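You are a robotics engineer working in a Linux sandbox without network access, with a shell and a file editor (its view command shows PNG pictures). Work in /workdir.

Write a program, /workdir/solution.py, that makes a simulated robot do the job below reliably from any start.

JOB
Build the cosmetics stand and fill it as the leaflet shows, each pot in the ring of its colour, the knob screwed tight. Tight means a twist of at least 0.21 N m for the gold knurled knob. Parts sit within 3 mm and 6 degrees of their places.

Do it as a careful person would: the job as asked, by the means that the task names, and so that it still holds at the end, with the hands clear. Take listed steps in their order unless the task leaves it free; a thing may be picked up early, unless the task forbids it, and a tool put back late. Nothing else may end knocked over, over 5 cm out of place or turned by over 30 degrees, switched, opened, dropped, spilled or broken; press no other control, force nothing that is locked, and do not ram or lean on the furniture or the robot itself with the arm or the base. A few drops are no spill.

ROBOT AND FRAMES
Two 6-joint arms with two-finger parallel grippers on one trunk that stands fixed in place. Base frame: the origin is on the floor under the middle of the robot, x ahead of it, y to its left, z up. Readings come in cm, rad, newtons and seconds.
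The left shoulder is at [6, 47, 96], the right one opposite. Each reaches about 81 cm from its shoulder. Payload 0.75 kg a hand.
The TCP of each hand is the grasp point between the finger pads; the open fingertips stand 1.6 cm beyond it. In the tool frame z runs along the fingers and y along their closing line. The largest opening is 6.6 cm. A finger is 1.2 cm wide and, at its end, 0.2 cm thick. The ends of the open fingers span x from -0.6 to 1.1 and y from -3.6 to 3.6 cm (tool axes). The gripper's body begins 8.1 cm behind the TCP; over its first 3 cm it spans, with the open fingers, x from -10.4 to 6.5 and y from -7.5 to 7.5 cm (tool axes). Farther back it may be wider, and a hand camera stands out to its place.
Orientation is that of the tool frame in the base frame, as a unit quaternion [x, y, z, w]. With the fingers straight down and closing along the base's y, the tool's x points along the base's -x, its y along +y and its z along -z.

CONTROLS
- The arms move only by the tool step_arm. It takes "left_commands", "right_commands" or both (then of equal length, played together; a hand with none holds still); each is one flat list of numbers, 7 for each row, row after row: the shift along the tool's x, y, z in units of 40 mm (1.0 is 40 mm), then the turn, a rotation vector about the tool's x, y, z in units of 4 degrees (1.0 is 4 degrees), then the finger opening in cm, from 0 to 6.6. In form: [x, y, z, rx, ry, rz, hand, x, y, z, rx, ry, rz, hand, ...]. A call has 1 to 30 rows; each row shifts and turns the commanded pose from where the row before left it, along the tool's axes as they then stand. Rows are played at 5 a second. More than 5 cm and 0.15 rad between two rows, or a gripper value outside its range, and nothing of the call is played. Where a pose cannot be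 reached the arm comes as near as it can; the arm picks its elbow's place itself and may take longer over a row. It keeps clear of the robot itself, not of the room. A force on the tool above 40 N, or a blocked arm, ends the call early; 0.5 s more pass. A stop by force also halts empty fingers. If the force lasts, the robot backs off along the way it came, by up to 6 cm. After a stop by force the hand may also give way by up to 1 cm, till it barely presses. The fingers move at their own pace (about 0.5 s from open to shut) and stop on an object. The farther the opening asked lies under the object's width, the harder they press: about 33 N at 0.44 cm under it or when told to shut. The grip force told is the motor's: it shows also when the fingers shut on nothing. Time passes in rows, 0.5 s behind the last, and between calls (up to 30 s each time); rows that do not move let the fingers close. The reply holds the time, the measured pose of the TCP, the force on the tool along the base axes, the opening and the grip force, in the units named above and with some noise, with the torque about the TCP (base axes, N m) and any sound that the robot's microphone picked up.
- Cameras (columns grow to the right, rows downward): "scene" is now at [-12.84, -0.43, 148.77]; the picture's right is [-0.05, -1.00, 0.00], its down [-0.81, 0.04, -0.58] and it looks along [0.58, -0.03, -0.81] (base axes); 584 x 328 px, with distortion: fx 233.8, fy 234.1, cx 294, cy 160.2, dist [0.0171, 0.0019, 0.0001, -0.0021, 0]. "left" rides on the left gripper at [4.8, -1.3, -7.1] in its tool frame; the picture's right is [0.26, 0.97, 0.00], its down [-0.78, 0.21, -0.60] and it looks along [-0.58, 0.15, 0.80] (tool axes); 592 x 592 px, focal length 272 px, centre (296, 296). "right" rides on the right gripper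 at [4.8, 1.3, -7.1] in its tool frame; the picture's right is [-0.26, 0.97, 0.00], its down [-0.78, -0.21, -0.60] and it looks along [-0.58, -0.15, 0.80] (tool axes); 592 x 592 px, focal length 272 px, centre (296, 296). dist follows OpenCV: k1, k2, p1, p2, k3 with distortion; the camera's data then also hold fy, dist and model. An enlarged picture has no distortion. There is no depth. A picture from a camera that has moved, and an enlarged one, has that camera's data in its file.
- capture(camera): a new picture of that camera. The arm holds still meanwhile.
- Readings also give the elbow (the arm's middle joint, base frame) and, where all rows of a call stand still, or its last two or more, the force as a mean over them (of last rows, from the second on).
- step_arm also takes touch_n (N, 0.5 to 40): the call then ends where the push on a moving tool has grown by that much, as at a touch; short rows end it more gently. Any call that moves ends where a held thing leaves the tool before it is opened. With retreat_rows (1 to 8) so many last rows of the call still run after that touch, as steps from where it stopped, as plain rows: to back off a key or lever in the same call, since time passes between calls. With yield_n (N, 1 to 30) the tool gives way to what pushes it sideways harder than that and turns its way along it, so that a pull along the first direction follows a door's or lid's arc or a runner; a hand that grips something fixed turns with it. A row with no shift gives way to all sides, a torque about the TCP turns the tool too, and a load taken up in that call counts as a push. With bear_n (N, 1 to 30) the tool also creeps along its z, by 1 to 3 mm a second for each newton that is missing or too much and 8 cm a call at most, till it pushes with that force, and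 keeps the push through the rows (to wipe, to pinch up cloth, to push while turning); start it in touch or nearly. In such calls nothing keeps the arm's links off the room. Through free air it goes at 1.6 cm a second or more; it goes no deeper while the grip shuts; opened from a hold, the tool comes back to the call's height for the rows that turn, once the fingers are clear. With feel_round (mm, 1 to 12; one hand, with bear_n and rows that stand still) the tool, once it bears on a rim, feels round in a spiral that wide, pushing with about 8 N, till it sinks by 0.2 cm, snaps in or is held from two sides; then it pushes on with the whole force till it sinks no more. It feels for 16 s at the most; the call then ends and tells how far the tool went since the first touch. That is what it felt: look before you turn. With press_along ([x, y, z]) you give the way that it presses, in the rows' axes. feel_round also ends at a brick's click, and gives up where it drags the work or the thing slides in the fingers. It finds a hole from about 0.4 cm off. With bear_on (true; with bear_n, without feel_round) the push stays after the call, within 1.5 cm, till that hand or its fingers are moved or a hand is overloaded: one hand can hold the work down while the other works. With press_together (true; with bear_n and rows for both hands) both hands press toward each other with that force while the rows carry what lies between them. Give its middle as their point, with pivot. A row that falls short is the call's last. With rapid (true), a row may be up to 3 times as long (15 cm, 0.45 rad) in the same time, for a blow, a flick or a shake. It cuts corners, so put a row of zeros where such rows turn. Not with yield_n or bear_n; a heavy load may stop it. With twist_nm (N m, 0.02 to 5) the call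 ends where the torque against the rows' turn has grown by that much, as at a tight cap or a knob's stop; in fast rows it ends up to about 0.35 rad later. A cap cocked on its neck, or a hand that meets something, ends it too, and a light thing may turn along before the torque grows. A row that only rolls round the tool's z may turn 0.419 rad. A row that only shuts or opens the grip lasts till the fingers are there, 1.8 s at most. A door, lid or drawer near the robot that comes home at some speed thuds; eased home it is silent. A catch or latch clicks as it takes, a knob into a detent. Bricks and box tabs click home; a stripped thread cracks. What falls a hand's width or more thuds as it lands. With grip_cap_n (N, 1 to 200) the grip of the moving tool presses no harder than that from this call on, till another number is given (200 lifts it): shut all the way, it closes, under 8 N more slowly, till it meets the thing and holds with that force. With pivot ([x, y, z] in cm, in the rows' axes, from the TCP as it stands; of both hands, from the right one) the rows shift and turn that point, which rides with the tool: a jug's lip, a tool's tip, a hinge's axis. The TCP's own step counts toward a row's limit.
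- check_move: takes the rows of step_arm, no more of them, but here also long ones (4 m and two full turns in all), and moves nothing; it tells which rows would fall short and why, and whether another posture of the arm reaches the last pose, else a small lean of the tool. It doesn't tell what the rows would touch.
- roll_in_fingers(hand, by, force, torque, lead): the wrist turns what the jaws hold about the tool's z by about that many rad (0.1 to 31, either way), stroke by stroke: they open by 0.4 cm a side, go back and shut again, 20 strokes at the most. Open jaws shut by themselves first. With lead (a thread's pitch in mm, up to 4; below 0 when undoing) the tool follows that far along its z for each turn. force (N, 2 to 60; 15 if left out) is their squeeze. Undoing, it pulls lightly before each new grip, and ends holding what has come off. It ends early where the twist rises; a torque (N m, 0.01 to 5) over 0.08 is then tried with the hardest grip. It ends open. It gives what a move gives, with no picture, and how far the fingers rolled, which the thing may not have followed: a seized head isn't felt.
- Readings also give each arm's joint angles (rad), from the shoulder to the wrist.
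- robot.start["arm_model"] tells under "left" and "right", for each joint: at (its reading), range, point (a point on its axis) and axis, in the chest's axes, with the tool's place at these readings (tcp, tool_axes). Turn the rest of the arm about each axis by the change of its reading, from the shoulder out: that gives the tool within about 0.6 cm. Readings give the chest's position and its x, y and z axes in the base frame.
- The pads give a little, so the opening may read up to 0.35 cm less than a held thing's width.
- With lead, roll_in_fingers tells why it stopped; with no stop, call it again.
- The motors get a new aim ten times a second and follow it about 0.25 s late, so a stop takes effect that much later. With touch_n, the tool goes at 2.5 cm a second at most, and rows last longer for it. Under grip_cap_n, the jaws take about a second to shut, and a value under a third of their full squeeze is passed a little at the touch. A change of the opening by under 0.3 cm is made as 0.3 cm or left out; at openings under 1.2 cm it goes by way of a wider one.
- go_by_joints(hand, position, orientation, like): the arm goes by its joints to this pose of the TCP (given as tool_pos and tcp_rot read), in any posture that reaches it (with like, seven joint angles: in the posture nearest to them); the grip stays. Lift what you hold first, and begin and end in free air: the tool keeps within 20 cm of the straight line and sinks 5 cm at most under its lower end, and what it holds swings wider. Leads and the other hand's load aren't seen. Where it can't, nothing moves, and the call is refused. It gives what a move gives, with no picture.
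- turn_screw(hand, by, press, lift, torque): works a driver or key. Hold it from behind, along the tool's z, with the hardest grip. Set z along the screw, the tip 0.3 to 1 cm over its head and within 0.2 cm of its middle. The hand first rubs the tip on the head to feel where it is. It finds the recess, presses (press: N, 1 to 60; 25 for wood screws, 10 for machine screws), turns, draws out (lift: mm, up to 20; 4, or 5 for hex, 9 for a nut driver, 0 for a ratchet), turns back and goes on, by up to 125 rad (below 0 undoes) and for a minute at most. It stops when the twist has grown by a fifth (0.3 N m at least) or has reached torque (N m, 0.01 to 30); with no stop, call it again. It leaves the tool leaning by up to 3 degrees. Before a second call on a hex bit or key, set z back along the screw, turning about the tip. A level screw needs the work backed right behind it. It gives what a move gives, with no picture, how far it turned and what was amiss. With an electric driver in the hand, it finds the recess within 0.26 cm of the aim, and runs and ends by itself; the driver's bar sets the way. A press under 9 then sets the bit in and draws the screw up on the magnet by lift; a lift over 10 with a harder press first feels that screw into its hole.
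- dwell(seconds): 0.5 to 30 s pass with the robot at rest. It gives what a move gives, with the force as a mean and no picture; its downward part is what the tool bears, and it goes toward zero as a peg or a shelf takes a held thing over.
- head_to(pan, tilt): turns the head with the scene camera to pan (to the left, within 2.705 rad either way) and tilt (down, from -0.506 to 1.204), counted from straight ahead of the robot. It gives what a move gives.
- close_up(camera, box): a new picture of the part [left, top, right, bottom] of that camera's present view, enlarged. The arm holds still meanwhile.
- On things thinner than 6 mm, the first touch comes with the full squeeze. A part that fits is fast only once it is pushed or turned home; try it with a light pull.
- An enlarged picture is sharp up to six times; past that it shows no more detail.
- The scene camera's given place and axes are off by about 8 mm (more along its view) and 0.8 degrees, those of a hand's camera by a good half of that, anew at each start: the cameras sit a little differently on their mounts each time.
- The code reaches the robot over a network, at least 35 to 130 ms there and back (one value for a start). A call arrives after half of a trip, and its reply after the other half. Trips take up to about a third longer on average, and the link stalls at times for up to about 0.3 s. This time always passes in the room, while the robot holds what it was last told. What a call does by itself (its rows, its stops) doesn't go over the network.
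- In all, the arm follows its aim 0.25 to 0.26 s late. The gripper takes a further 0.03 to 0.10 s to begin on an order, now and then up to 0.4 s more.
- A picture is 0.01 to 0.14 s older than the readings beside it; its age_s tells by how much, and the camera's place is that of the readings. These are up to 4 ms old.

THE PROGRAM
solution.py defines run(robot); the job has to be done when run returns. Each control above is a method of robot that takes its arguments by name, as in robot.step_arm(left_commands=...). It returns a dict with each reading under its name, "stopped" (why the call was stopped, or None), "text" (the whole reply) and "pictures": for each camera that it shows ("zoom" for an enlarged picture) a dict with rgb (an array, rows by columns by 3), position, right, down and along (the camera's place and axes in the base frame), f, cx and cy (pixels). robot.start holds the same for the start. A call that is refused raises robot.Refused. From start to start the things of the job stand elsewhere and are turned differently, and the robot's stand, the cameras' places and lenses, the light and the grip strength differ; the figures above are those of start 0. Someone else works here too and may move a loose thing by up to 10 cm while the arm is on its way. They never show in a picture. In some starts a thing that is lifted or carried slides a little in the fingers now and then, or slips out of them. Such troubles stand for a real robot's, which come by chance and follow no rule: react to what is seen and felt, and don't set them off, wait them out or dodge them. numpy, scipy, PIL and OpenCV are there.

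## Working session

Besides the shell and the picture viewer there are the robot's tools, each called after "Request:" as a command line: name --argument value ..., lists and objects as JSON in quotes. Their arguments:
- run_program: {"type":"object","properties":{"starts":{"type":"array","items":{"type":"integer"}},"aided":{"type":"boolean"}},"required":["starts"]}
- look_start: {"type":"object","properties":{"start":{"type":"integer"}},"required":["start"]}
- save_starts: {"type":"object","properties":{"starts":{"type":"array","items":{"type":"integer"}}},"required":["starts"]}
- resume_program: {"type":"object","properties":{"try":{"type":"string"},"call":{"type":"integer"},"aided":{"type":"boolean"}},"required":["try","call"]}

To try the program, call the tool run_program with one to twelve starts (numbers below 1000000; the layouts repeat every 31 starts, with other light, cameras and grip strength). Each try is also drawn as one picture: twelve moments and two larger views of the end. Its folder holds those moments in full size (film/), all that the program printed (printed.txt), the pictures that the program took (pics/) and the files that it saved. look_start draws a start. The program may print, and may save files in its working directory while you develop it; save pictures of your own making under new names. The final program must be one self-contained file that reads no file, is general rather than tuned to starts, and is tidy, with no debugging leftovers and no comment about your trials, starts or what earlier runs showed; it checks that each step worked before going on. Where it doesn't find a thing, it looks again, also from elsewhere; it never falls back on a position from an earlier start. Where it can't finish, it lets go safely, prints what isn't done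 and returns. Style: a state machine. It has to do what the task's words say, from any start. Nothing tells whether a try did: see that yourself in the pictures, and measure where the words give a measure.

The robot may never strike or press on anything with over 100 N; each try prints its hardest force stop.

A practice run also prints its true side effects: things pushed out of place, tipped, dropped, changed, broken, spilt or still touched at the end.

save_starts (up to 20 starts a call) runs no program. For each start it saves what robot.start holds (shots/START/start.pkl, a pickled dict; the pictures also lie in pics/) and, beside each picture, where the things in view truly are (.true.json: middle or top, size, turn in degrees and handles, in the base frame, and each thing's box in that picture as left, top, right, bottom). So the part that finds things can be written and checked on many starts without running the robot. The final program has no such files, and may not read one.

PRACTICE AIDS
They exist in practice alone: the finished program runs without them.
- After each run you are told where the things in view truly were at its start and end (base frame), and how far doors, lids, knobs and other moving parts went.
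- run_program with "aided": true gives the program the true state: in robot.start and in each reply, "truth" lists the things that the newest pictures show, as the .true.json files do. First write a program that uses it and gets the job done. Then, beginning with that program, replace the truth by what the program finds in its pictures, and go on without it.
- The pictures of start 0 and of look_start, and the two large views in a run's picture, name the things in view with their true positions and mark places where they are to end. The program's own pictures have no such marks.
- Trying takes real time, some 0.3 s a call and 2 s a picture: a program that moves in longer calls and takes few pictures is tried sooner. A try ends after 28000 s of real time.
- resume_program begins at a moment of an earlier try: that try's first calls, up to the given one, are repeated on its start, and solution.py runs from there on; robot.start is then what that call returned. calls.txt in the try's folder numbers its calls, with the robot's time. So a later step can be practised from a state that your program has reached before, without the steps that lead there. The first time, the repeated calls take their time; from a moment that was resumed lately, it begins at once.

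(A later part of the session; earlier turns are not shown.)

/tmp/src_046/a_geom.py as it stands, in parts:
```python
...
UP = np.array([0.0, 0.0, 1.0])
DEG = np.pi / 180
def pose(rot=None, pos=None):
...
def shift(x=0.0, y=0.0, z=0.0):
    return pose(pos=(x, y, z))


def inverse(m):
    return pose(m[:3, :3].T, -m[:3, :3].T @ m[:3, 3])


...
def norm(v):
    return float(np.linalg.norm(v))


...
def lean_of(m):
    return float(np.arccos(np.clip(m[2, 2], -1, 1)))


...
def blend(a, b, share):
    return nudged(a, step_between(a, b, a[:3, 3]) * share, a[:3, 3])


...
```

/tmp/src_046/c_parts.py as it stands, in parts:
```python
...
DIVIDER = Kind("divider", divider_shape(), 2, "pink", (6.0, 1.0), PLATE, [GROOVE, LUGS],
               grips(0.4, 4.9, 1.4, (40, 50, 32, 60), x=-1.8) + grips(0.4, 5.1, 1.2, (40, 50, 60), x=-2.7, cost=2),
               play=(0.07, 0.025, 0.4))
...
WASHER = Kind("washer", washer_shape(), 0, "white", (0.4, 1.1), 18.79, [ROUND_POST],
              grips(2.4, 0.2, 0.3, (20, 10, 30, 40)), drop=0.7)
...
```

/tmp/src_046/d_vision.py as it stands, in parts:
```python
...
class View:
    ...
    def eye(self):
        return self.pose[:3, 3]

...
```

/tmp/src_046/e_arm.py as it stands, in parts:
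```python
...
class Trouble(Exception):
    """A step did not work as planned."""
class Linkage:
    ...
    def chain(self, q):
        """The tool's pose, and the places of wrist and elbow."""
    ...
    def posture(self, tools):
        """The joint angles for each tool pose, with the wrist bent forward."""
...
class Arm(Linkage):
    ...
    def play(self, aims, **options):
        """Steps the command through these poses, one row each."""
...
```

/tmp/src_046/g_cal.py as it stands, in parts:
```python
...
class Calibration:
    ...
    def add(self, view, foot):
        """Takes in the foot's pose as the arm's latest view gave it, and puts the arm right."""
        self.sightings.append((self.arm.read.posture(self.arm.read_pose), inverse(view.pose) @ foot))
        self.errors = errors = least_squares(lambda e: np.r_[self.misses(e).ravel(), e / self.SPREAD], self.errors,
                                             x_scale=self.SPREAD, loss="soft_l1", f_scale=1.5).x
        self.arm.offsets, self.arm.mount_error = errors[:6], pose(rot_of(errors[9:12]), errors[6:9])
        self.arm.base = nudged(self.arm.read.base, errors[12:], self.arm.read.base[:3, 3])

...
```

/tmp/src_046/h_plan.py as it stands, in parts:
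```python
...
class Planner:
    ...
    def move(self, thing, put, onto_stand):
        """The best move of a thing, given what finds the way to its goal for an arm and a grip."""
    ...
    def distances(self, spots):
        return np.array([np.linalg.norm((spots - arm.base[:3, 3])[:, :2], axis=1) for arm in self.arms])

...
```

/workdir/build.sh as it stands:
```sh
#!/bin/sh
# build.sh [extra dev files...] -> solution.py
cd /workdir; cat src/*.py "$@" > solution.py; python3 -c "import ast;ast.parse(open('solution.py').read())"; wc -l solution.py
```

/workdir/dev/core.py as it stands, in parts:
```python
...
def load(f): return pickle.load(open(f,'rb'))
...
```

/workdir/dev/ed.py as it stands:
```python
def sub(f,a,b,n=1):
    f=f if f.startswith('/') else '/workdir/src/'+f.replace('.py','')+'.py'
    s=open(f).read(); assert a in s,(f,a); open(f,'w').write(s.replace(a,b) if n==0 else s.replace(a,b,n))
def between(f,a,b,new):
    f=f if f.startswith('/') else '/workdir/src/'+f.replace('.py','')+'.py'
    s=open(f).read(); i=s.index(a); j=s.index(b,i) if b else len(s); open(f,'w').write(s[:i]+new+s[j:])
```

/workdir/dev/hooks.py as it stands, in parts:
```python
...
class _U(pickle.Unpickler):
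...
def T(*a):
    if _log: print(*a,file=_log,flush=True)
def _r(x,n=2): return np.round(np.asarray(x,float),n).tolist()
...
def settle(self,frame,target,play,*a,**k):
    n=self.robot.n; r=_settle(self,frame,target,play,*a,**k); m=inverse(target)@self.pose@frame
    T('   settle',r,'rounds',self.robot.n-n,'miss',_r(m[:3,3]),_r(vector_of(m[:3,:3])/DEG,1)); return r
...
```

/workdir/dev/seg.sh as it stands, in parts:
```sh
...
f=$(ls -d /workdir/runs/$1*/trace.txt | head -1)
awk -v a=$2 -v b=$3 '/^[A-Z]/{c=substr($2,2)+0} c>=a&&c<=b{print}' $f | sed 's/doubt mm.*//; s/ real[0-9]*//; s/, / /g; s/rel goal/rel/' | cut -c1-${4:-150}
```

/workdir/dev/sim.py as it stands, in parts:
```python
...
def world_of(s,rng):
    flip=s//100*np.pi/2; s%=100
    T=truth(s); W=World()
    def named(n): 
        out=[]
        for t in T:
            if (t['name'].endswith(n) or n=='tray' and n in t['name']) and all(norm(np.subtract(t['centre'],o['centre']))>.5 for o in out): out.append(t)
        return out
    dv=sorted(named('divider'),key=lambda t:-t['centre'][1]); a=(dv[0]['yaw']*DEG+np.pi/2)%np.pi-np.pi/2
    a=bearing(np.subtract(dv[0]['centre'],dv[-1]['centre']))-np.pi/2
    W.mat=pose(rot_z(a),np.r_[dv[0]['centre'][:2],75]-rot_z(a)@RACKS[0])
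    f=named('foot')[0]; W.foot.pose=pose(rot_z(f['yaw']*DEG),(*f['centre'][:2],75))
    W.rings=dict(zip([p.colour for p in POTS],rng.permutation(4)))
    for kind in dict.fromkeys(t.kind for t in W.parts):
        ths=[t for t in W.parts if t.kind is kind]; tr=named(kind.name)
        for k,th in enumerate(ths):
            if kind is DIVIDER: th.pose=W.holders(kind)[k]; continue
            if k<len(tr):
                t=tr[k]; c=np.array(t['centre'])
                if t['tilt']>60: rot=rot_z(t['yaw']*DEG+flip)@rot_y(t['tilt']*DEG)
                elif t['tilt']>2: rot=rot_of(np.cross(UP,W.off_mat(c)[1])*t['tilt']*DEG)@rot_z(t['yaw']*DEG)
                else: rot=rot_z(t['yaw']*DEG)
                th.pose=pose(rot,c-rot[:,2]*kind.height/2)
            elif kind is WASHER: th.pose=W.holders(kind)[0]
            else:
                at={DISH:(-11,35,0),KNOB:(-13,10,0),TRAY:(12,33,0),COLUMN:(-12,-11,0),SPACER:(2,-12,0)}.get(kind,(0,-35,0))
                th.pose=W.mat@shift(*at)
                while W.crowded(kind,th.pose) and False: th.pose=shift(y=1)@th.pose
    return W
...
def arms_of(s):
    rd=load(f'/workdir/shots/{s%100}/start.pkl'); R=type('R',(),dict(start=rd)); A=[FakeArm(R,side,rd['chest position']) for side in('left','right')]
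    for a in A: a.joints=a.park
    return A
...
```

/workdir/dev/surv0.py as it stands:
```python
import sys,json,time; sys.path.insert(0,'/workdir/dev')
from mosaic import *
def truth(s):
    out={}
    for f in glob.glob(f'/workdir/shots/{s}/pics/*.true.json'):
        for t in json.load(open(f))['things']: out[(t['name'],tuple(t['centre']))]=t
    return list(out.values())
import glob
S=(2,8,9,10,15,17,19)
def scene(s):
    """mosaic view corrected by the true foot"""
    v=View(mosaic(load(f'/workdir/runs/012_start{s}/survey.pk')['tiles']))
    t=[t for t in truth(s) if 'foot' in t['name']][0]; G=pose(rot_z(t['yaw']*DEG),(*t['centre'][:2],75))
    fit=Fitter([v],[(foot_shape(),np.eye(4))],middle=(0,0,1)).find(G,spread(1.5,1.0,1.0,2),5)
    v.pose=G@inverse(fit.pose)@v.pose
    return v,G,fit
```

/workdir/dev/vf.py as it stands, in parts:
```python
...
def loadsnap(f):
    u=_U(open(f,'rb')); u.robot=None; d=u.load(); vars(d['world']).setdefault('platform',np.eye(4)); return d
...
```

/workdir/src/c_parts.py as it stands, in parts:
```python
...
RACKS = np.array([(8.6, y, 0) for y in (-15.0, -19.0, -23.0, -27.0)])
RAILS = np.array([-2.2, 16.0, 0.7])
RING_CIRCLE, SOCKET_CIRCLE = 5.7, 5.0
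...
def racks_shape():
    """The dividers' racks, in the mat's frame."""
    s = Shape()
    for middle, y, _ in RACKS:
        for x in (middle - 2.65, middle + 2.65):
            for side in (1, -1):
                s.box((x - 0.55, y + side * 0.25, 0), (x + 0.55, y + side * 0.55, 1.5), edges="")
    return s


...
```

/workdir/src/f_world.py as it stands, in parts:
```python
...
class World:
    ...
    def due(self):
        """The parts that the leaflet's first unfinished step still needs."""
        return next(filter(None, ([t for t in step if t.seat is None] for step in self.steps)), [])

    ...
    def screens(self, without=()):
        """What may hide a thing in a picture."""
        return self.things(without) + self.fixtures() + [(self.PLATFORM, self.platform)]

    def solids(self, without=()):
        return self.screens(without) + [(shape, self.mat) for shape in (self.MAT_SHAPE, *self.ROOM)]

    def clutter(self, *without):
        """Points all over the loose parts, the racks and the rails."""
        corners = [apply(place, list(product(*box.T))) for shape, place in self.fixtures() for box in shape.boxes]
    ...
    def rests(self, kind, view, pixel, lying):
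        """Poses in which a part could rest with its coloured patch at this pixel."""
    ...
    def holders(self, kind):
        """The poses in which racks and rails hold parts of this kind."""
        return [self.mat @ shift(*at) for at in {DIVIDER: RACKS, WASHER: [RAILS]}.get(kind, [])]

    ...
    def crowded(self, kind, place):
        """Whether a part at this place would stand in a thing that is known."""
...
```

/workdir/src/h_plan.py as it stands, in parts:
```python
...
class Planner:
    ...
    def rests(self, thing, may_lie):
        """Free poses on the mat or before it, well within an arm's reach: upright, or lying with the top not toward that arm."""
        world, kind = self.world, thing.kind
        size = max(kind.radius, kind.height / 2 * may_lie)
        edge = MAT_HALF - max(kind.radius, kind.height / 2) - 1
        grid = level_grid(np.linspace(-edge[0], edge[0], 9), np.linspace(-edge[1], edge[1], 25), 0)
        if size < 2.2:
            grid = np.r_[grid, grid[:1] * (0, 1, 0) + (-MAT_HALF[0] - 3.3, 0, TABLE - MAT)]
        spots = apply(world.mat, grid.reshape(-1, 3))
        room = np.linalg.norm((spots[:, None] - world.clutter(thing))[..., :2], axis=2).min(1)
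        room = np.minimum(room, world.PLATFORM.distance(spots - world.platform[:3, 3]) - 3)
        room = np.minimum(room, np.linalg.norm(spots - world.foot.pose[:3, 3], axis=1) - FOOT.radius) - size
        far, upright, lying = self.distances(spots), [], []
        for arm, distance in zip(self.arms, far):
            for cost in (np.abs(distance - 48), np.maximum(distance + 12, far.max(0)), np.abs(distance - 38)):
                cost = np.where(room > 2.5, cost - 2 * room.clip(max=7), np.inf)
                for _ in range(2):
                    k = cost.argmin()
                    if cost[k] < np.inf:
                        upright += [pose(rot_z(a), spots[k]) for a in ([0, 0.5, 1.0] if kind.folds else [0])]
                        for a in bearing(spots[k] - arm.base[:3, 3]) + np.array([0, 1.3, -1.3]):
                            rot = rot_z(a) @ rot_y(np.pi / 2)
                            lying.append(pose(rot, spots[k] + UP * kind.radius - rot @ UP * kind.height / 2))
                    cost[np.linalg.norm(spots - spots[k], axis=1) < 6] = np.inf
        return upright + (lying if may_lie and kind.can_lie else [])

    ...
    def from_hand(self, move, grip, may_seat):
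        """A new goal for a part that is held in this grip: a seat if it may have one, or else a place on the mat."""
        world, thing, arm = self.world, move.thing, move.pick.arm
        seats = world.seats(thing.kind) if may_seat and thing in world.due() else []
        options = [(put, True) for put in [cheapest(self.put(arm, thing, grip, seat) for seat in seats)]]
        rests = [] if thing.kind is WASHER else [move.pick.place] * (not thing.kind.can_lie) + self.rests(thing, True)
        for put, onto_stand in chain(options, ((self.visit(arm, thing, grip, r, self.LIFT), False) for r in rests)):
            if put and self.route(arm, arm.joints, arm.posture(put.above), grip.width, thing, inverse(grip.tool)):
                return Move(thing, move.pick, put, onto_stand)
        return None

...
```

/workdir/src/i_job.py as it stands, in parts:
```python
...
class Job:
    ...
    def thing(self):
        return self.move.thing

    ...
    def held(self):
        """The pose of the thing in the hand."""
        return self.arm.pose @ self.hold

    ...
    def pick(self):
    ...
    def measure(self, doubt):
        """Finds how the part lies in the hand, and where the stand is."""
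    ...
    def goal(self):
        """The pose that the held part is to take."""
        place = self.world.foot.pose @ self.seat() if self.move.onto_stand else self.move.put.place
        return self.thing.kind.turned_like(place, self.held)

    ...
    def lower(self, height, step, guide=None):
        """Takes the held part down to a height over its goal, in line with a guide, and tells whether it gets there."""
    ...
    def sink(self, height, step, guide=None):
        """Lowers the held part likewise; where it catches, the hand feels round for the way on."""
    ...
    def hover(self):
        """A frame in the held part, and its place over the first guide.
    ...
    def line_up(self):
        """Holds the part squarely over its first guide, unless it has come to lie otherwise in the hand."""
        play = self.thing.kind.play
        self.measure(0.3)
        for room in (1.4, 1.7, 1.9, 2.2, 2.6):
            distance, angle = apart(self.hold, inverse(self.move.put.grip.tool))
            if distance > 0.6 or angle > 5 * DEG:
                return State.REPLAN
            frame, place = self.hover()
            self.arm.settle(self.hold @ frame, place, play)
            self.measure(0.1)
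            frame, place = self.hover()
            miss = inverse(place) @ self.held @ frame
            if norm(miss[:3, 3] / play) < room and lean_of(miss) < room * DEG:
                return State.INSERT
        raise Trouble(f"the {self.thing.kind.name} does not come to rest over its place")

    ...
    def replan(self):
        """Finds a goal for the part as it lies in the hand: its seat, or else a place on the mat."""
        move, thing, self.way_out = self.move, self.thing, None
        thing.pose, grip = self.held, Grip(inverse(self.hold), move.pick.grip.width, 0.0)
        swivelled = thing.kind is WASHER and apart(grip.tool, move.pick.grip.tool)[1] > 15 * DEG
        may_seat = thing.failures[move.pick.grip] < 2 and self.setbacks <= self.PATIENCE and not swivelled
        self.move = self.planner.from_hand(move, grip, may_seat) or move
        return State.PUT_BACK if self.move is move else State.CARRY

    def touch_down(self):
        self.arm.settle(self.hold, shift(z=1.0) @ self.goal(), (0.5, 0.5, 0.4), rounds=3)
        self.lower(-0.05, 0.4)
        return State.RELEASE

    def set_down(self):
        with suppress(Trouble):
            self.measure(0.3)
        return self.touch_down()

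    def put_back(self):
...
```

```bash
cd /workdir; cat > dev/opt.py <<'EOF'
def _exp(j):
    arm=j.arm; j.measure(0.3); frame,place=j.hover(); arm.settle(j.hold@frame,place,j.thing.kind.play)
    tool=place@inverse(j.hold@frame)
    turns_back = arm.posture(shift(*-UP) @ tool) - arm.posture(tool) < (-0.001, -np.inf, -0.003, 0, 0, 0)
    bo=np.where(turns_back,-arm.BACK_OFF,arm.BACK_OFF); T('back',bo,'q',_r(arm.joints))
    aim0=arm.aim; rng=np.random.default_rng(0)
    def once(scale,tail,d):
        aim=shift(*d)@aim0; q=arm.read.posture(aim)
        back=shift(*arm.read.chain(q-bo*scale)[1]-arm.read.chain(q)[1])@aim; start=arm.aim
        arm.play([blend(start,back,.5),back]+[blend(back,aim,s) for s in tail])
        m=inverse(place)@j.held@frame; dq=(arm.read.posture(arm.read_pose)-q)*1000
        T(scale,len(tail),_r(d),'miss',_r(m[:3,3]),'dq',_r(dq,1))
    for scale,tail in ((1,(.5,1,1)),(1.6,(.5,1,1)),(1,(0,.5,.8,1,1)),(1.6,(0,.4,.7,.9,1,1)),(1.6,(0,.3,.55,.75,.88,.96,1,1))):
        for k in range(7): once(scale,tail,rng.normal(size=3)*.1*(k>2))
    raise SystemExit
OPT=dict(resume='/workdir/runs/047_start45/snap/0572_LINE_UP.pk',patch=_exp)
EOF
./build.sh dev/hooks.py; cd dev; (for s in $(seq 3000 3030); do python3 sim.py $s; done > /tmp/sim3.txt 2>&1 &) ; echo
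```

```text
2762 solution.py
```

Request:
resume_program --try "047_start45" --call 572

```text
start 45: the program ran to its end; ended at 847 s after 43 calls; force stops 1, the hardest at 40 N; side effects: tiers fin2 is still touched; picture: runs/048_start45/film.png
truly, at the start (base frame, cm): cream stand foot middle [48.7, 1.6, 85.3], turned -91.0 degrees; grooved cream column middle [33.3, -0.1, 78.5], turned -163.0 degrees; small green pot middle [55.8, -39.8, 76.1], turned 106.0 degrees; pink divider middle [55.4, -13.5, 78.0], turned -1.0 degrees; red lipstick middle [44.2, -26.4, 78.6], turned 158.0 degrees; small blue pot middle [27.0, -35.1, 76.0], turned 93.0 degrees; pink divider middle [55.4, -17.5, 78.0], turned -1.0 degrees; red lipstick middle [46.2, -33.0, 78.6], turned 80.0 degrees; small yellow pot middle [46.3, -13.3, 77.1], turned -104.0 degrees; pink divider middle [55.3, -21.5, 78.0], turned -1.0 degrees; red lipstick middle [41.3, -40.4, 77.6], turned 154.0 degrees; small purple pot middle [38.4, -21.7, 77.1], turned -178.0 degrees; pink divider middle [55.2, -25.5, 78.0], turned -1.0 degrees; red lipstick middle [46.4, -43.0, 77.6], turned -39.0 degrees; cream lipstick tray middle [60.5, 32.2, 76.3], turned -104.0 degrees; gold spacer middle [52.2, 20.0, 78.3], turned 128.0 degrees
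truly, at the end (base frame, cm): cream stand foot middle [38.3, -0.1, 85.3], turned 120.0 degrees; grooved cream column middle [38.3, -0.1, 79.5], turned 30.0 degrees; small green pot middle [32.8, 1.4, 78.1], turned 93.0 degrees; pink divider middle [42.8, 2.5, 79.0], turned -150.0 degrees; red lipstick middle [44.2, -26.4, 78.6], turned 158.0 degrees; small blue pot middle [36.7, -5.6, 78.1], turned 117.0 degrees; pink divider middle [35.8, 4.3, 79.0], turned -60.0 degrees; red lipstick middle [46.2, -33.0, 78.6], turned 80.0 degrees; small yellow pot middle [43.7, -1.6, 78.1], turned 48.0 degrees; pink divider middle [40.9, -4.7, 86.8], turned 120.0 degrees; red lipstick middle [41.3, -40.4, 77.6], turned 154.0 degrees; small purple pot middle [39.8, 5.5, 78.1], turned -133.0 degrees; pink divider middle [55.2, -25.5, 78.0], turned -1.0 degrees; red lipstick middle [46.4, -43.0, 77.6], turned -39.0 degrees; cream lipstick tray middle [60.5, 32.2, 76.3], turned -104.0 degrees; gold spacer middle [52.2, 20.0, 78.3], turned 128.0 degrees
```

```bash
cd /workdir; grep -v "fit[0-9]" runs/048_start45/trace.txt | cut -c1-140; cat /tmp/sim3.txt
```

```text
resumed /workdir/runs/047_start45/snap/0572_LINE_UP.pk time 766.1
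   settle False rounds 6 miss [0.03, -0.04, -0.14] [-0.2, 0.3, 0.1]
back [ 0.009  0.032  0.018  0.    -0.    -0.   ] q [0.61, 0.68, 1.29, 0.77, 1.21, -1.78]
1 3 [0.0, -0.0, 0.0] miss [0.03, -0.08, -0.1] dq [-4.8, 7.8, 7.6, -4.4, 1.0, -2.3]
1 3 [0.0, -0.0, 0.0] miss [0.03, -0.06, 0.02] dq [-5.0, 7.3, 4.4, -5.2, 4.3, -1.2]
1 3 [0.0, 0.0, -0.0] miss [-0.04, -0.01, 0.03] dq [-3.3, 6.5, 4.9, -5.2, 0.7, -0.8]
1 3 [-0.13, -0.06, 0.0] miss [-0.17, -0.11, -0.0] dq [-0.8, 10.0, -0.9, -6.8, 1.9, 3.8]
1 3 [-0.23, -0.02, -0.12] miss [-0.14, -0.31, -0.23] dq [-3.2, 9.7, 4.1, -5.7, 3.0, -0.5]
1 3 [-0.07, -0.05, -0.03] miss [-0.02, -0.23, -0.14] dq [-2.9, 8.4, 5.5, -7.3, 3.3, 2.4]
1 3 [0.04, 0.1, -0.01] miss [-0.06, 0.23, 0.22] dq [-4.1, 5.5, -1.4, -7.5, 3.6, 3.4]
1.6 3 [0.0, -0.0, 0.0] miss [0.12, 0.08, 0.09] dq [-6.5, 9.1, -2.2, -7.4, 6.9, -1.7]
1.6 3 [0.0, 0.0, -0.0] miss [0.09, 0.08, 0.11] dq [-5.5, 6.4, 1.4, -7.1, 3.0, -2.8]
1.6 3 [-0.0, -0.0, 0.0] miss [-0.22, 0.21, 0.06] dq [0.4, 11.9, -7.1, -7.1, 1.0, 3.5]
1.6 3 [-0.1, -0.02, -0.02] miss [-0.26, 0.18, 0.06] dq [0.3, 13.1, -9.6, -7.1, 1.1, 7.0]
1.6 3 [0.05, 0.02, 0.04] miss [-0.03, 0.25, 0.09] dq [-3.7, 12.3, -7.2, -7.0, 5.2, 3.9]
1.6 3 [-0.07, -0.01, 0.08] miss [-0.08, -0.06, 0.35] dq [-3.2, 2.8, 3.3, -5.8, 3.9, -0.1]
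1.6 3 [0.15, -0.13, 0.15] miss [0.05, 0.12, 0.19] dq [-1.2, 6.7, 3.3, -5.9, -1.5, -1.6]
1 5 [0.0, 0.0, 0.0] miss [-0.03, 0.06, 0.2] dq [-3.3, 3.5, 3.8, -6.4, 0.8, 1.4]
1 5 [-0.0, 0.0, 0.0] miss [-0.03, 0.07, 0.13] dq [-3.6, 7.6, -0.8, -6.5, 4.0, 2.6]
1 5 [0.0, 0.0, 0.0] miss [0.01, 0.08, 0.12] dq [-4.0, 5.4, 3.2, -6.2, 0.4, -0.1]
1 5 [-0.12, -0.0, 0.07] miss [-0.02, -0.22, 0.21] dq [-4.5, 0.4, 11.7, -5.4, 0.3, -0.5]
1 5 [-0.13, 0.04, 0.04] miss [-0.11, -0.18, 0.09] dq [-4.0, 5.3, 6.7, -5.3, 2.8, 1.0]
1 5 [0.07, -0.12, -0.07] miss [0.27, 0.07, 0.12] dq [-6.3, 5.0, 1.6, -7.6, 4.4, -2.4]
1 5 [-0.04, -0.12, 0.17] miss [0.15, -0.13, 0.36] dq [-5.1, 3.1, 5.1, -7.1, 4.3, -0.2]
1.6 6 [-0.0, 0.0, -0.0] miss [-0.02, 0.1, 0.22] dq [-3.5, 4.4, 1.1, -7.0, 2.2, 2.7]
1.6 6 [0.0, 0.0, 0.0] miss [-0.07, 0.07, 0.01] dq [-2.9, 9.3, 0.4, -5.6, 1.6, 0.9]
1.6 6 [-0.0, 0.0, 0.0] miss [-0.11, 0.04, 0.22] dq [-2.3, 4.1, 2.8, -5.0, 1.7, 2.2]
1.6 6 [0.1, -0.06, 0.18] miss [0.04, 0.04, 0.3] dq [-2.5, 5.8, 2.1, -7.4, 3.9, 3.6]
1.6 6 [-0.13, -0.07, 0.09] miss [-0.01, 0.02, 0.29] dq [-4.2, 9.7, -7.0, -7.8, 7.2, 5.5]
1.6 6 [0.0, 0.2, 0.02] miss [-0.21, 0.07, 0.2] dq [-2.8, 0.7, 9.5, -5.6, -1.3, -0.4]
1.6 6 [-0.06, -0.04, -0.11] miss [-0.11, 0.04, 0.09] dq [-2.4, 6.9, -1.6, -5.5, 2.8, 3.5]
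1.6 8 [-0.0, 0.0, 0.0] miss [-0.14, 0.11, 0.18] dq [-1.8, 7.0, -1.0, -5.2, 2.0, 3.3]
1.6 8 [0.0, -0.0, 0.0] miss [-0.17, 0.16, 0.14] dq [-1.3, 9.3, -3.9, -5.3, 2.1, 4.1]
1.6 8 [-0.0, 0.0, -0.0] miss [-0.17, -0.05, 0.24] dq [-1.0, 0.9, 8.0, -4.2, -0.6, 1.6]
1.6 8 [-0.07, 0.02, 0.1] miss [-0.23, -0.09, 0.24] dq [-1.1, 2.9, 8.2, -3.6, -1.9, -0.1]
1.6 8 [0.02, -0.06, -0.13] miss [-0.1, 0.01, -0.1] dq [-1.1, 8.0, 2.0, -5.3, 0.2, 1.8]
1.6 8 [-0.14, 0.05, 0.1] miss [-0.15, 0.03, 0.2] dq [-3.1, 7.6, 0.0, -6.4, 0.6, 1.4]
1.6 8 [-0.02, -0.11, 0.09] miss [-0.01, -0.06, 0.14] dq [-2.2, 6.8, 3.4, -5.4, 0.7, 0.8]
3000 25s 25 
3001 29s 24 
3002 21s 24 
3003 26s 24 
3004 21s 25 
3005 30s 27 
3006 20s 23 
3007 21s 23 
3008 26s 26 
3009 34s 24 
3010 28s 27 
3011 31s 28 
3012 30s 27 
3013 24s 26 
3014 19s 24 
3015 19s 23 
3016 31s 24 
3017 27s 26 
3018 31s 30 
3019 25s 23 
3020 50s 29 
3021 20s 21 
3022 25s 26 
3023 29s 25 
3024 37s 27 
3025 33s 23 
3026 37s 24 
3027 32s 24 
3028 24s 26 
3029 25s 27 
3030 30s 23 
```

```bash
cd /workdir; echo "OPT={}" > dev/opt.py; grep -h "slipped" runs/0[2-4]*/printed.txt | sort | uniq -c | sort -rn; ls -d runs/0[2-4]*/ | wc -l; cat runs/03[7-9]*/printed.txt runs/04*/printed.txt | cut -c1-70 | sort | uniq -c | sort -rn | head -60
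```

```text
53
     21 done
     21 choose: there is no way to move the divider
     14 replan: there is no place for the washer
     13 choose: there is no way to move the washer
     13 choose: there is no way to move the lipstick
     13 choose: there is no way to move the knob
     13 choose: there is no way to move the green pot
     12 insert: the stand is not where it was
     11 screw: the knob is not to be seen on the post
      5 pick: the divider is not where it was
      3 release: the divider is not in its place
      3 not done: 1 x knob
      3 not done: 1 x divider, 1 x tray, 4 x lipstick, 1 x spacer, 1 x dish, 1
      3 line_up: the washer is not to be seen in the hand
      3 line_up: the stand is not where it was
      3 line_up: the divider does not come to rest over its place
      3 insert: the divider does not go in
      2 pick: the right arm stopped: stopped in row 7 (right hand): the held t
      2 pick: the hand does not get to the divider
      2 pick: the hand does not get to the column
      2 pick: the dish is not well in the hand
      2 not done: 3 x divider, 1 x tray, 4 x lipstick, 1 x spacer, 1 x dish, 1
      2 not done: 1 x washer, 1 x knob
      2 locate: the stand's foot is not to be seen
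      2 insert: the purple pot is not to be seen in the hand
      2 insert: the divider sticks on its way down
      2 haul: the stand is not where it was
      2 haul: the left arm stopped: stopped in row 8 (left hand): the held thi
      1 survey: the left arm fell short
      1 screw: the hand has left the knob's middle
      1 pick: the yellow pot is not well in the hand
      1 pick: the left arm stopped: stopped in row 7 (left hand): the held thi
      1 pick: the left arm stopped: stopped in row 2 (left hand): the held thi
      1 pick: the hand does not get to the washer
      1 pick: the hand does not get to the spacer
      1 pick: the hand does not get to the green pot
      1 not done: 2 x divider, 1 x tray, 4 x lipstick, 1 x spacer, 1 x dish, 1
      1 not done: 1 x tray, 4 x lipstick, 1 x spacer, 1 x dish, 1 x washer, 1 
      1 not done: 1 x lipstick, 1 x spacer, 1 x dish, 1 x washer, 1 x knob
      1 not done: 1 x green pot, 4 x divider, 1 x tray, 4 x lipstick, 1 x spac
      1 insert: the washer is not to be seen in the hand
      1 insert: the tray does not go in
      1 insert: the right arm stopped: stopped in row 5 (right hand): the forc
      1 haul: the right arm stopped: stopped in row 7 (right hand): the force 
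      1 haul: the right arm stopped: stopped in row 4 (right hand): the force 
      1 haul: the right arm stopped: stopped in row 18 (right hand): the held 
      1 haul: the right arm stopped: stopped in row 10 (right hand): the force
      1 haul: the left arm stopped: stopped in row 5 (left hand): the force on
      1 haul: the left arm stopped: stopped in row 3 (left hand): the force on
      1 haul: the left arm stopped: stopped in row 23 (left hand): the force o
      1 haul: the left arm stopped: stopped in row 13 (left hand): the force o
      1 carry: the right arm stopped: stopped in row 5 (right hand): the held 
      1 carry: the right arm fell short
```

```bash
cd /workdir; for f in runs/0[2-4]*/trace.txt; do awk -v f=$f '/^(PICK|HAUL|PUSH) /{last=$0} /TROUBLE.*held thing/{print f, substr(last,1,80), "|", substr($0,11,130)}' $f; done | sed 's/runs.//; s/.trace.txt//; s/real[0-9]*//; s/the .* arm stopped: stopped//' | cut -c1-200; ls runs/04[247]*/ -d | wc -l
```

```text
037_start1 PICK c333 t423  blue pot r20 cost 3.7 from [35.8, -32.0, 74.0] lean 0 |  in row 5 (right hand): the held thing left the tool; the commanded pose is now the measured one
041_start41 HAUL c897 t1328  HAUL l45 to (54,1) +72 |  in row 8 (left hand): the held thing left the tool; the commanded pose is now the measured one
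042_start20 PICK c958 t1320  knob l0 cost 0.3 from [46.4, 36.1, 75.0] lean 0 |  in row 2 (left hand): the held thing left the tool; the commanded pose is now the measured one
042_start22 PICK c256 t369  blue pot r30 cost 2.1 from [37.8, -23.6, 75.0] lean 0 |  in row 7 (right hand): the held thing left the tool; the commanded pose is now the measured one
042_start24 HAUL c450 t587  HAUL r30 to (38,1) -97 |  in row 18 (right hand): the held thing left the tool; the commanded pose is now the measured one
044_start27 HAUL c176 t247  HAUL l30 to (46,-2) +0 |  in row 8 (left hand): the held thing left the tool; the commanded pose is now the measured one
044_start54 PICK c213 t296  blue pot r30 cost 2.3 from [42.9, -27.7, 75.0] lean 0 |  in row 7 (right hand): the held thing left the tool; the commanded pose is now the measured one
044_start54 PICK c745 t1031  tray l35 cost 4.6 from [54.1, 35.8, 75.0] lean 0 |  in row 7 (left hand): the held thing left the tool; the commanded pose is now the measured one
20
```

```bash
cd /workdir; for r in 37 38 39 45 47; do echo == $r; grep -B9 "TROUBLE" runs/047_start$r/trace.txt | head -22 | sed -E 's/^ +//; s/ moved//; s/glide //; s/, / /g; s/doubt mm.*//' | cut -c1-150; done
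```

```text
== 37
SURVEY c334 t462 real795 
swing c335 off 2.9 cm 2.6 deg got [-0.05 -0.05 -0.08] dt 1.5
CHOOSE c342 t468 real808 
PICK c342 t468 real809 ASIDE green pot l62 cost 6.7 from [38.3 16.7 76.9] lean 90
fit052 green pot m0.87 n348 [0.03 -0.0 -0.06] [-0.0 -0.0 -0.9] 
settle True rounds 3 miss [-0.1 0.02 0.05] [0.0 -0.1 -0.2]
c348 [-0.06 0.03 -2.51] got [0.12 -0.04 -2.23] F [-0.0 -0.0 4.0] w 5.61 
c349 [-0.19 0.07 -0.88] got [-0.03 0.03 -0.88] F [1.0 -2.0 4.0] w 5.61 
c350 [-0.15 0.04 -0.3] got [-0.29 0.28 -0.68] F [5.0 -6.0 1.0] w 5.61 
TROUBLE the hand does not get to the green pot
== 38
grip 2.0 -> 2.0 0.2 tool [0.22 -0.12 -0.11]
c538 [-3.74 0.04 6.62] got [-3.76 -0.23 5.05] F [2.0 5.0 -7.0] w 2.0 
fit164 foot m0.70 n2842 [-0.02 -0.01 -0.02] [0.0 -0.0 0.0] 
fit165 divider m0.93 n195 [0.47 -0.07 -0.17] [-0.0 -0.6 0.5] 
fit166 divider m0.28 n185 [-0.01 -0.08 -0.0] [0.1 -0.0 0.8] 
fit167 divider m0.21 n218 [0.03 0.06 0.0] [-0.0 0.1 -0.5] 
fit168 divider m0.46 n253 [0.02 0.01 0.0] [-0.0 0.0 0.5] 
fit169 divider m0.55 n214 [0.02 0.02 0.0] [0.1 0.0 0.1] 
fit170 divider m0.69 n194 [0.02 -0.01 -0.0] [0.0 -0.0 0.2] 
TROUBLE the divider is not in its place
== 39
LOCATE c10 t11 real11 
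CALIBRATE c18 t12 real19 
swing c50 off 2.5 cm 2.5 deg got [-0.05 0.08 0.07] dt 1.7
swing c60 off 1.8 cm 2.6 deg got [0.03 -0.06 -0.02] dt 1.6
swing c68 off 2.1 cm 2.3 deg got [-0.02 0.09 -0.07] dt 1.8
SURVEY c69 t111 real137 
CHOOSE c75 t111 real147 
HAUL c75 t111 real147 HAUL l45 to (52,-2) +0
fit001 foot FAILED [0.0 0.0 0.0] [0.0 0.0 0.0] 
TROUBLE the stand is not where it was
--
fit277 lipstick m0.88 n278 [0.09 0.1 -0.04] [-0.1 0.1 0.0] 
fit278 lipstick m0.86 n282 [0.04 0.08 -0.04] [0.1 -0.1 0.0] 
SURVEY c904 t1186 real2075 
swing c905 off 2.6 cm 2.4 deg got [-0.02 -0.09 0.02] dt 1.9
CHOOSE c912 t1191 real2084 
PICK c912 t1191 real2084 spacer l45 cost 1.8 from [39.4 21.8 74.0] lean 0
fit279 spacer m0.87 n252 [0.11 0.0 0.03] [-0.0 0.1 -0.0] 
settle True rounds 1 miss [0.12 0.06 -0.1] [-0.1 0.1 0.0]
c916 [-1.99 0.05 -1.82] got [-2.31 0.32 -2.86] F [17.0 -7.0 -7.0] w 3.89 
TROUBLE the hand does not get to the spacer
== 45
fit192 foot m0.85 n876 [0.01 0.02 -0.03] [0.0 -0.0 -0.1] 
settle True rounds 2 miss [-0.02 0.03 0.28] [-0.2 -0.1 0.3]
c514 [1.14 0.08 -2.02] got [1.31 0.08 -1.73] F [-1.0 -1.0 4.0] w 2.35 
c515 [0.13 0.03 -0.81] got [0.24 -0.07 -0.75] F [0.0 -3.0 4.0] w 2.35 
c516 [0.04 0.12 -0.31] got [0.05 0.2 -0.55] F [1.0 -5.0 4.0] w 2.35 
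grip 0.0 -> 0.81 33.1 tool [-0.01 -0.04 -0.02]
c518 [0.0 0.0 2.5] got [-0.31 0.4 0.69] F [-4.0 11.0 -10.0] w 0.81 
c519 [0.0 0.0 1.81] got [-0.22 -0.2 1.32] F [-3.0 10.0 -13.0] w 0.81 
steer c521 miss [0.7 -0.81 -2.02] [-1.6 1.9 -3.3] dq [0.318 -0.015 0.091 -0.956 -0.162 2.499] F [5.0 -5.0 2.0]
TROUBLE the left arm stopped: stopped in row 23 (left hand): the force on the tool passed its limit at 40 N (the readings are from after the stop); th
--
fit212 divider m0.68 n346 [-0.08 0.01 -0.01] [0.0 -0.0 -0.2] 
fit213 divider m0.66 n347 [-0.06 -0.03 0.0] [0.0 -0.1 -0.2] 
fit214 foot m0.76 n3490 [-0.0 0.01 -0.01] [-0.0 -0.0 -0.1] 
fit215 column m0.86 n836 [0.04 -0.06 0.0] [0.0 -0.0 0.1] 
settle False rounds 6 miss [0.0 0.04 -0.0] [0.1 0.1 -0.2]
fit216 divider m0.69 n346 [-0.08 0.04 -0.0] [0.1 -0.0 -0.1] 
fit217 divider m0.66 n347 [-0.05 -0.03 -0.04] [0.0 -0.0 -0.3] 
fit218 foot m0.76 n3492 [0.0 -0.01 -0.01] [-0.0 0.0 0.0] 
fit219 column m0.86 n841 [0.04 -0.06 0.0] [0.0 0.0 0.2] 
TROUBLE the divider does not come to rest over its place
--
== 47
HAUL c513 t677 real1233 HAUL l30 to (38,-0) +120
fit151 foot m0.82 n1091 [0.03 0.0 -0.04] [-0.1 -0.0 0.1] 
settle True rounds 2 miss [-0.03 0.0 -0.0] [0.1 0.1 -0.1]
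c518 [-0.61 -1.13 -2.27] got [-0.19 -1.1 -2.23] F [1.0 0.0 5.0] w 2.47 
c519 [-0.56 -0.29 -0.56] got [-0.53 -0.33 -0.85] F [3.0 -4.0 4.0] w 2.47 
grip 0.0 -> 0.8 32.6 tool [0.0 -0.04 -0.05]
c521 [0.0 0.0 2.5] got [-0.29 0.3 0.79] F [-9.0 9.0 -10.0] w 0.8 
c522 [0.0 0.0 1.71] got [-0.09 -0.03 1.24] F [-6.0 6.0 -11.0] w 0.8 
steer c524 miss [2.81 -3.34 -2.05] [13.1 2.6 23.9] dq [-0.258 -0.0 0.061 0.815 -0.322 -2.053] F [1.0 -4.0 3.0]
TROUBLE the left arm stopped: stopped in row 13 (left hand): the force on the tool passed its limit at 40 N (the readings are from after the stop); th
```

```bash
cd /workdir/dev; cat > e2.py <<'EOF'
from ed import *
sub('i_job','''        play = self.thing.kind.play
        self.measure(0.3)
        for room in (1.4, 1.7, 1.9, 2.2, 2.6):
''','''        self.measure(0.3)
        for extra in np.arange(5) * 0.02:
            play = np.add(self.thing.kind.play, extra)
''')
sub('i_job','''            if norm(miss[:3, 3] / play) < room and lean_of(miss) < room * DEG:
''','''            if norm(miss[:3, 3] / play) < 1.4 and lean_of(miss) < (1.4 + 15 * extra) * DEG:
''')
sub('i_job','''        may_seat = thing.failures[move.pick.grip] < 2 and self.setbacks <= self.PATIENCE and not swivelled
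''','''        worn_out = thing.failures[move.pick.grip] >= (4 if thing.kind is DIVIDER else 2)
        may_seat = not (worn_out or swivelled) and self.setbacks <= self.PATIENCE
''')
sub('i_job','''    def touch_down(self):
        self.arm.settle(self.hold, shift(z=1.0) @ self.goal(), (0.5, 0.5, 0.4), rounds=3)
        self.lower(-0.05, 0.4)
''','''    def touch_down(self):
        """Lowers the held part till it stands; a divider has to find the slots of its rack."""
        if self.thing.kind is DIVIDER:
            self.arm.settle(self.hold, shift(z=RACK_HEIGHT + 0.7) @ self.goal(), np.add(DIVIDER.play, 0.02))
            if not self.sink(0.5, 0.3):
                raise Trouble("the divider does not go into its rack")
        else:
            self.arm.settle(self.hold, shift(z=1.0) @ self.goal(), (0.5, 0.5, 0.4), rounds=3)
        self.lower(-0.05, 0.4)
''')
sub('c_parts','''RAILS = np.array''','''RACK_HEIGHT = 1.5
RAILS = np.array''')
sub('c_parts','''(x + 0.55, y + side * 0.55, 1.5), edges="")''','''(x + 0.55, y + side * 0.55, RACK_HEIGHT), edges="")''')
sub('h_plan','''        rests = [] if thing.kind is WASHER else [move.pick.place] * (not thing.kind.can_lie) + self.rests(thing, True)
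''','''        rests = [move.pick.place] * (not thing.kind.can_lie and thing.kind is not WASHER) + self.rests(thing, True)
''')
sub('h_plan','''        world, kind = self.world, thing.kind
        size = max(kind.radius, kind.height / 2 * may_lie)
''','''        world, kind = self.world, thing.kind
        if world.holders(kind):
            return [place for place in world.holders(kind) if kind is DIVIDER and not world.crowded(kind, place)]
        size = max(kind.radius, kind.height / 2 * may_lie)
''')
sub('f_world','''    def solids(self, without=()):
        return self.screens(without) + [(shape, self.mat) for shape in (self.MAT_SHAPE, *self.ROOM)]
''','''    def solids(self, without=()):
        """What a hand has to keep clear of; to take the thin washer, its fingertips may touch the mat."""
        floor = shift(z=-0.55 * any(thing and thing.kind is WASHER for thing in without)) @ self.mat
        return self.screens(without) + [(shape, floor) for shape in (self.MAT_SHAPE, *self.ROOM)]
''')
EOF
grep -n "rests(" ../src/*.py
```

```text
../src/f_world.py:151:    def rests(self, kind, view, pixel, lying):
../src/f_world.py:282:            for place in self.world.rests(kind, self.view, pixel, lying):
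../src/h_plan.py:279:    def rests(self, thing, may_lie):
../src/h_plan.py:308:        for rest in self.rests(thing, may_lie and lean_of(thing.pose) > 1):
../src/h_plan.py:326:        rests = [] if thing.kind is WASHER else [move.pick.place] * (not thing.kind.can_lie) + self.rests(thing, True)
```

```bash
cd /workdir/dev; grep -l "ASIDE divider" ../runs/0[3-4]*/trace.txt; python3 - <<'EOF'
s=open('e2.py').read()
s=s.replace("""        if world.holders(kind):
            return [place for place in world.holders(kind) if kind is DIVIDER and not world.crowded(kind, place)]
""","""        if kind is WASHER:
            return []
""")
s=s.replace("""rests = [move.pick.place] * (not thing.kind.can_lie and thing.kind is not WASHER) + self.rests(thing, True)""","""rests = [move.pick.place] * (not thing.kind.can_lie and thing.kind is not WASHER) + self.rests(thing, True)""")
s+='''
sub('h_plan',"""        far, upright, lying = self.distances(spots), [], []
""","""        far, upright, lying = self.distances(spots), [p for p in world.holders(kind) if not world.crowded(kind, p)], []
""")
'''
open('e2.py','w').write(s)
EOF
python3 e2.py; cd ..; ./build.sh dev/hooks.py; cd dev; cat > q39.py <<'EOF'
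import vf,sim,sys,os
from core import *
os.environ['V']='1'
for n in (1024,2021):
    d=vf._U(open('/tmp/stuck_%d.pk'%n,'rb')).load(); W=d['world']; vars(W).setdefault('platform',np.eye(4))
    A=sim.arms_of(n%1000)
    for a,b in zip(A,d['bases']): a.base=b
    keep=sim.arms_of; sim.arms_of=lambda s:A
    sim.sim(n%1000,W); sim.arms_of=keep
j=vf.loadsnap('/workdir/runs/047_start42/snap/0953_CHOOSE.pk'); sim.arms_of=lambda s:[setattr(a,'__class__',sim.FakeArm) or setattr(a,'joints',a.park) or a for a in j['arms']]
j['world'].due()[0].pose[:2,3]+=(5,6)
sim.sim(11,j['world'])
EOF
python3 q39.py
```

```text
2774 solution.py
24 19s 14 ASIDE-lip:l35/1.6[7s] PUSHl40(41,-6 +0) HAULl30(39,-6 +30) div:l40/2.6 tra:l35/4.8 lip:r35/0.2 lip:r25/1.0 lip:r35/1.2 lip:l35/1.2 spa:l35/1.5 dis:l28/4.6 was:l20/4.5 PUSHr40(38,9 +0) kno:l0/0.3
21 5s 3 ASIDE-kno:l0/0.7[4s] PUSHr40(31,5 +0) kno:l0/0.4
11 2s 4 was:l20/3.9 PUSHl40(41,-15 +0) ASIDE-kno:l0/0.5 kno:r0/0.6
```

```bash
cd /workdir; cat dev/opt.py; rm -rf /tmp/src_049; cp -r src /tmp/src_049
free -m | head -2
```

```text
OPT={}
               total        used        free      shared  buff/cache   available
Mem:            3984         420        3403          13         457        3564
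```

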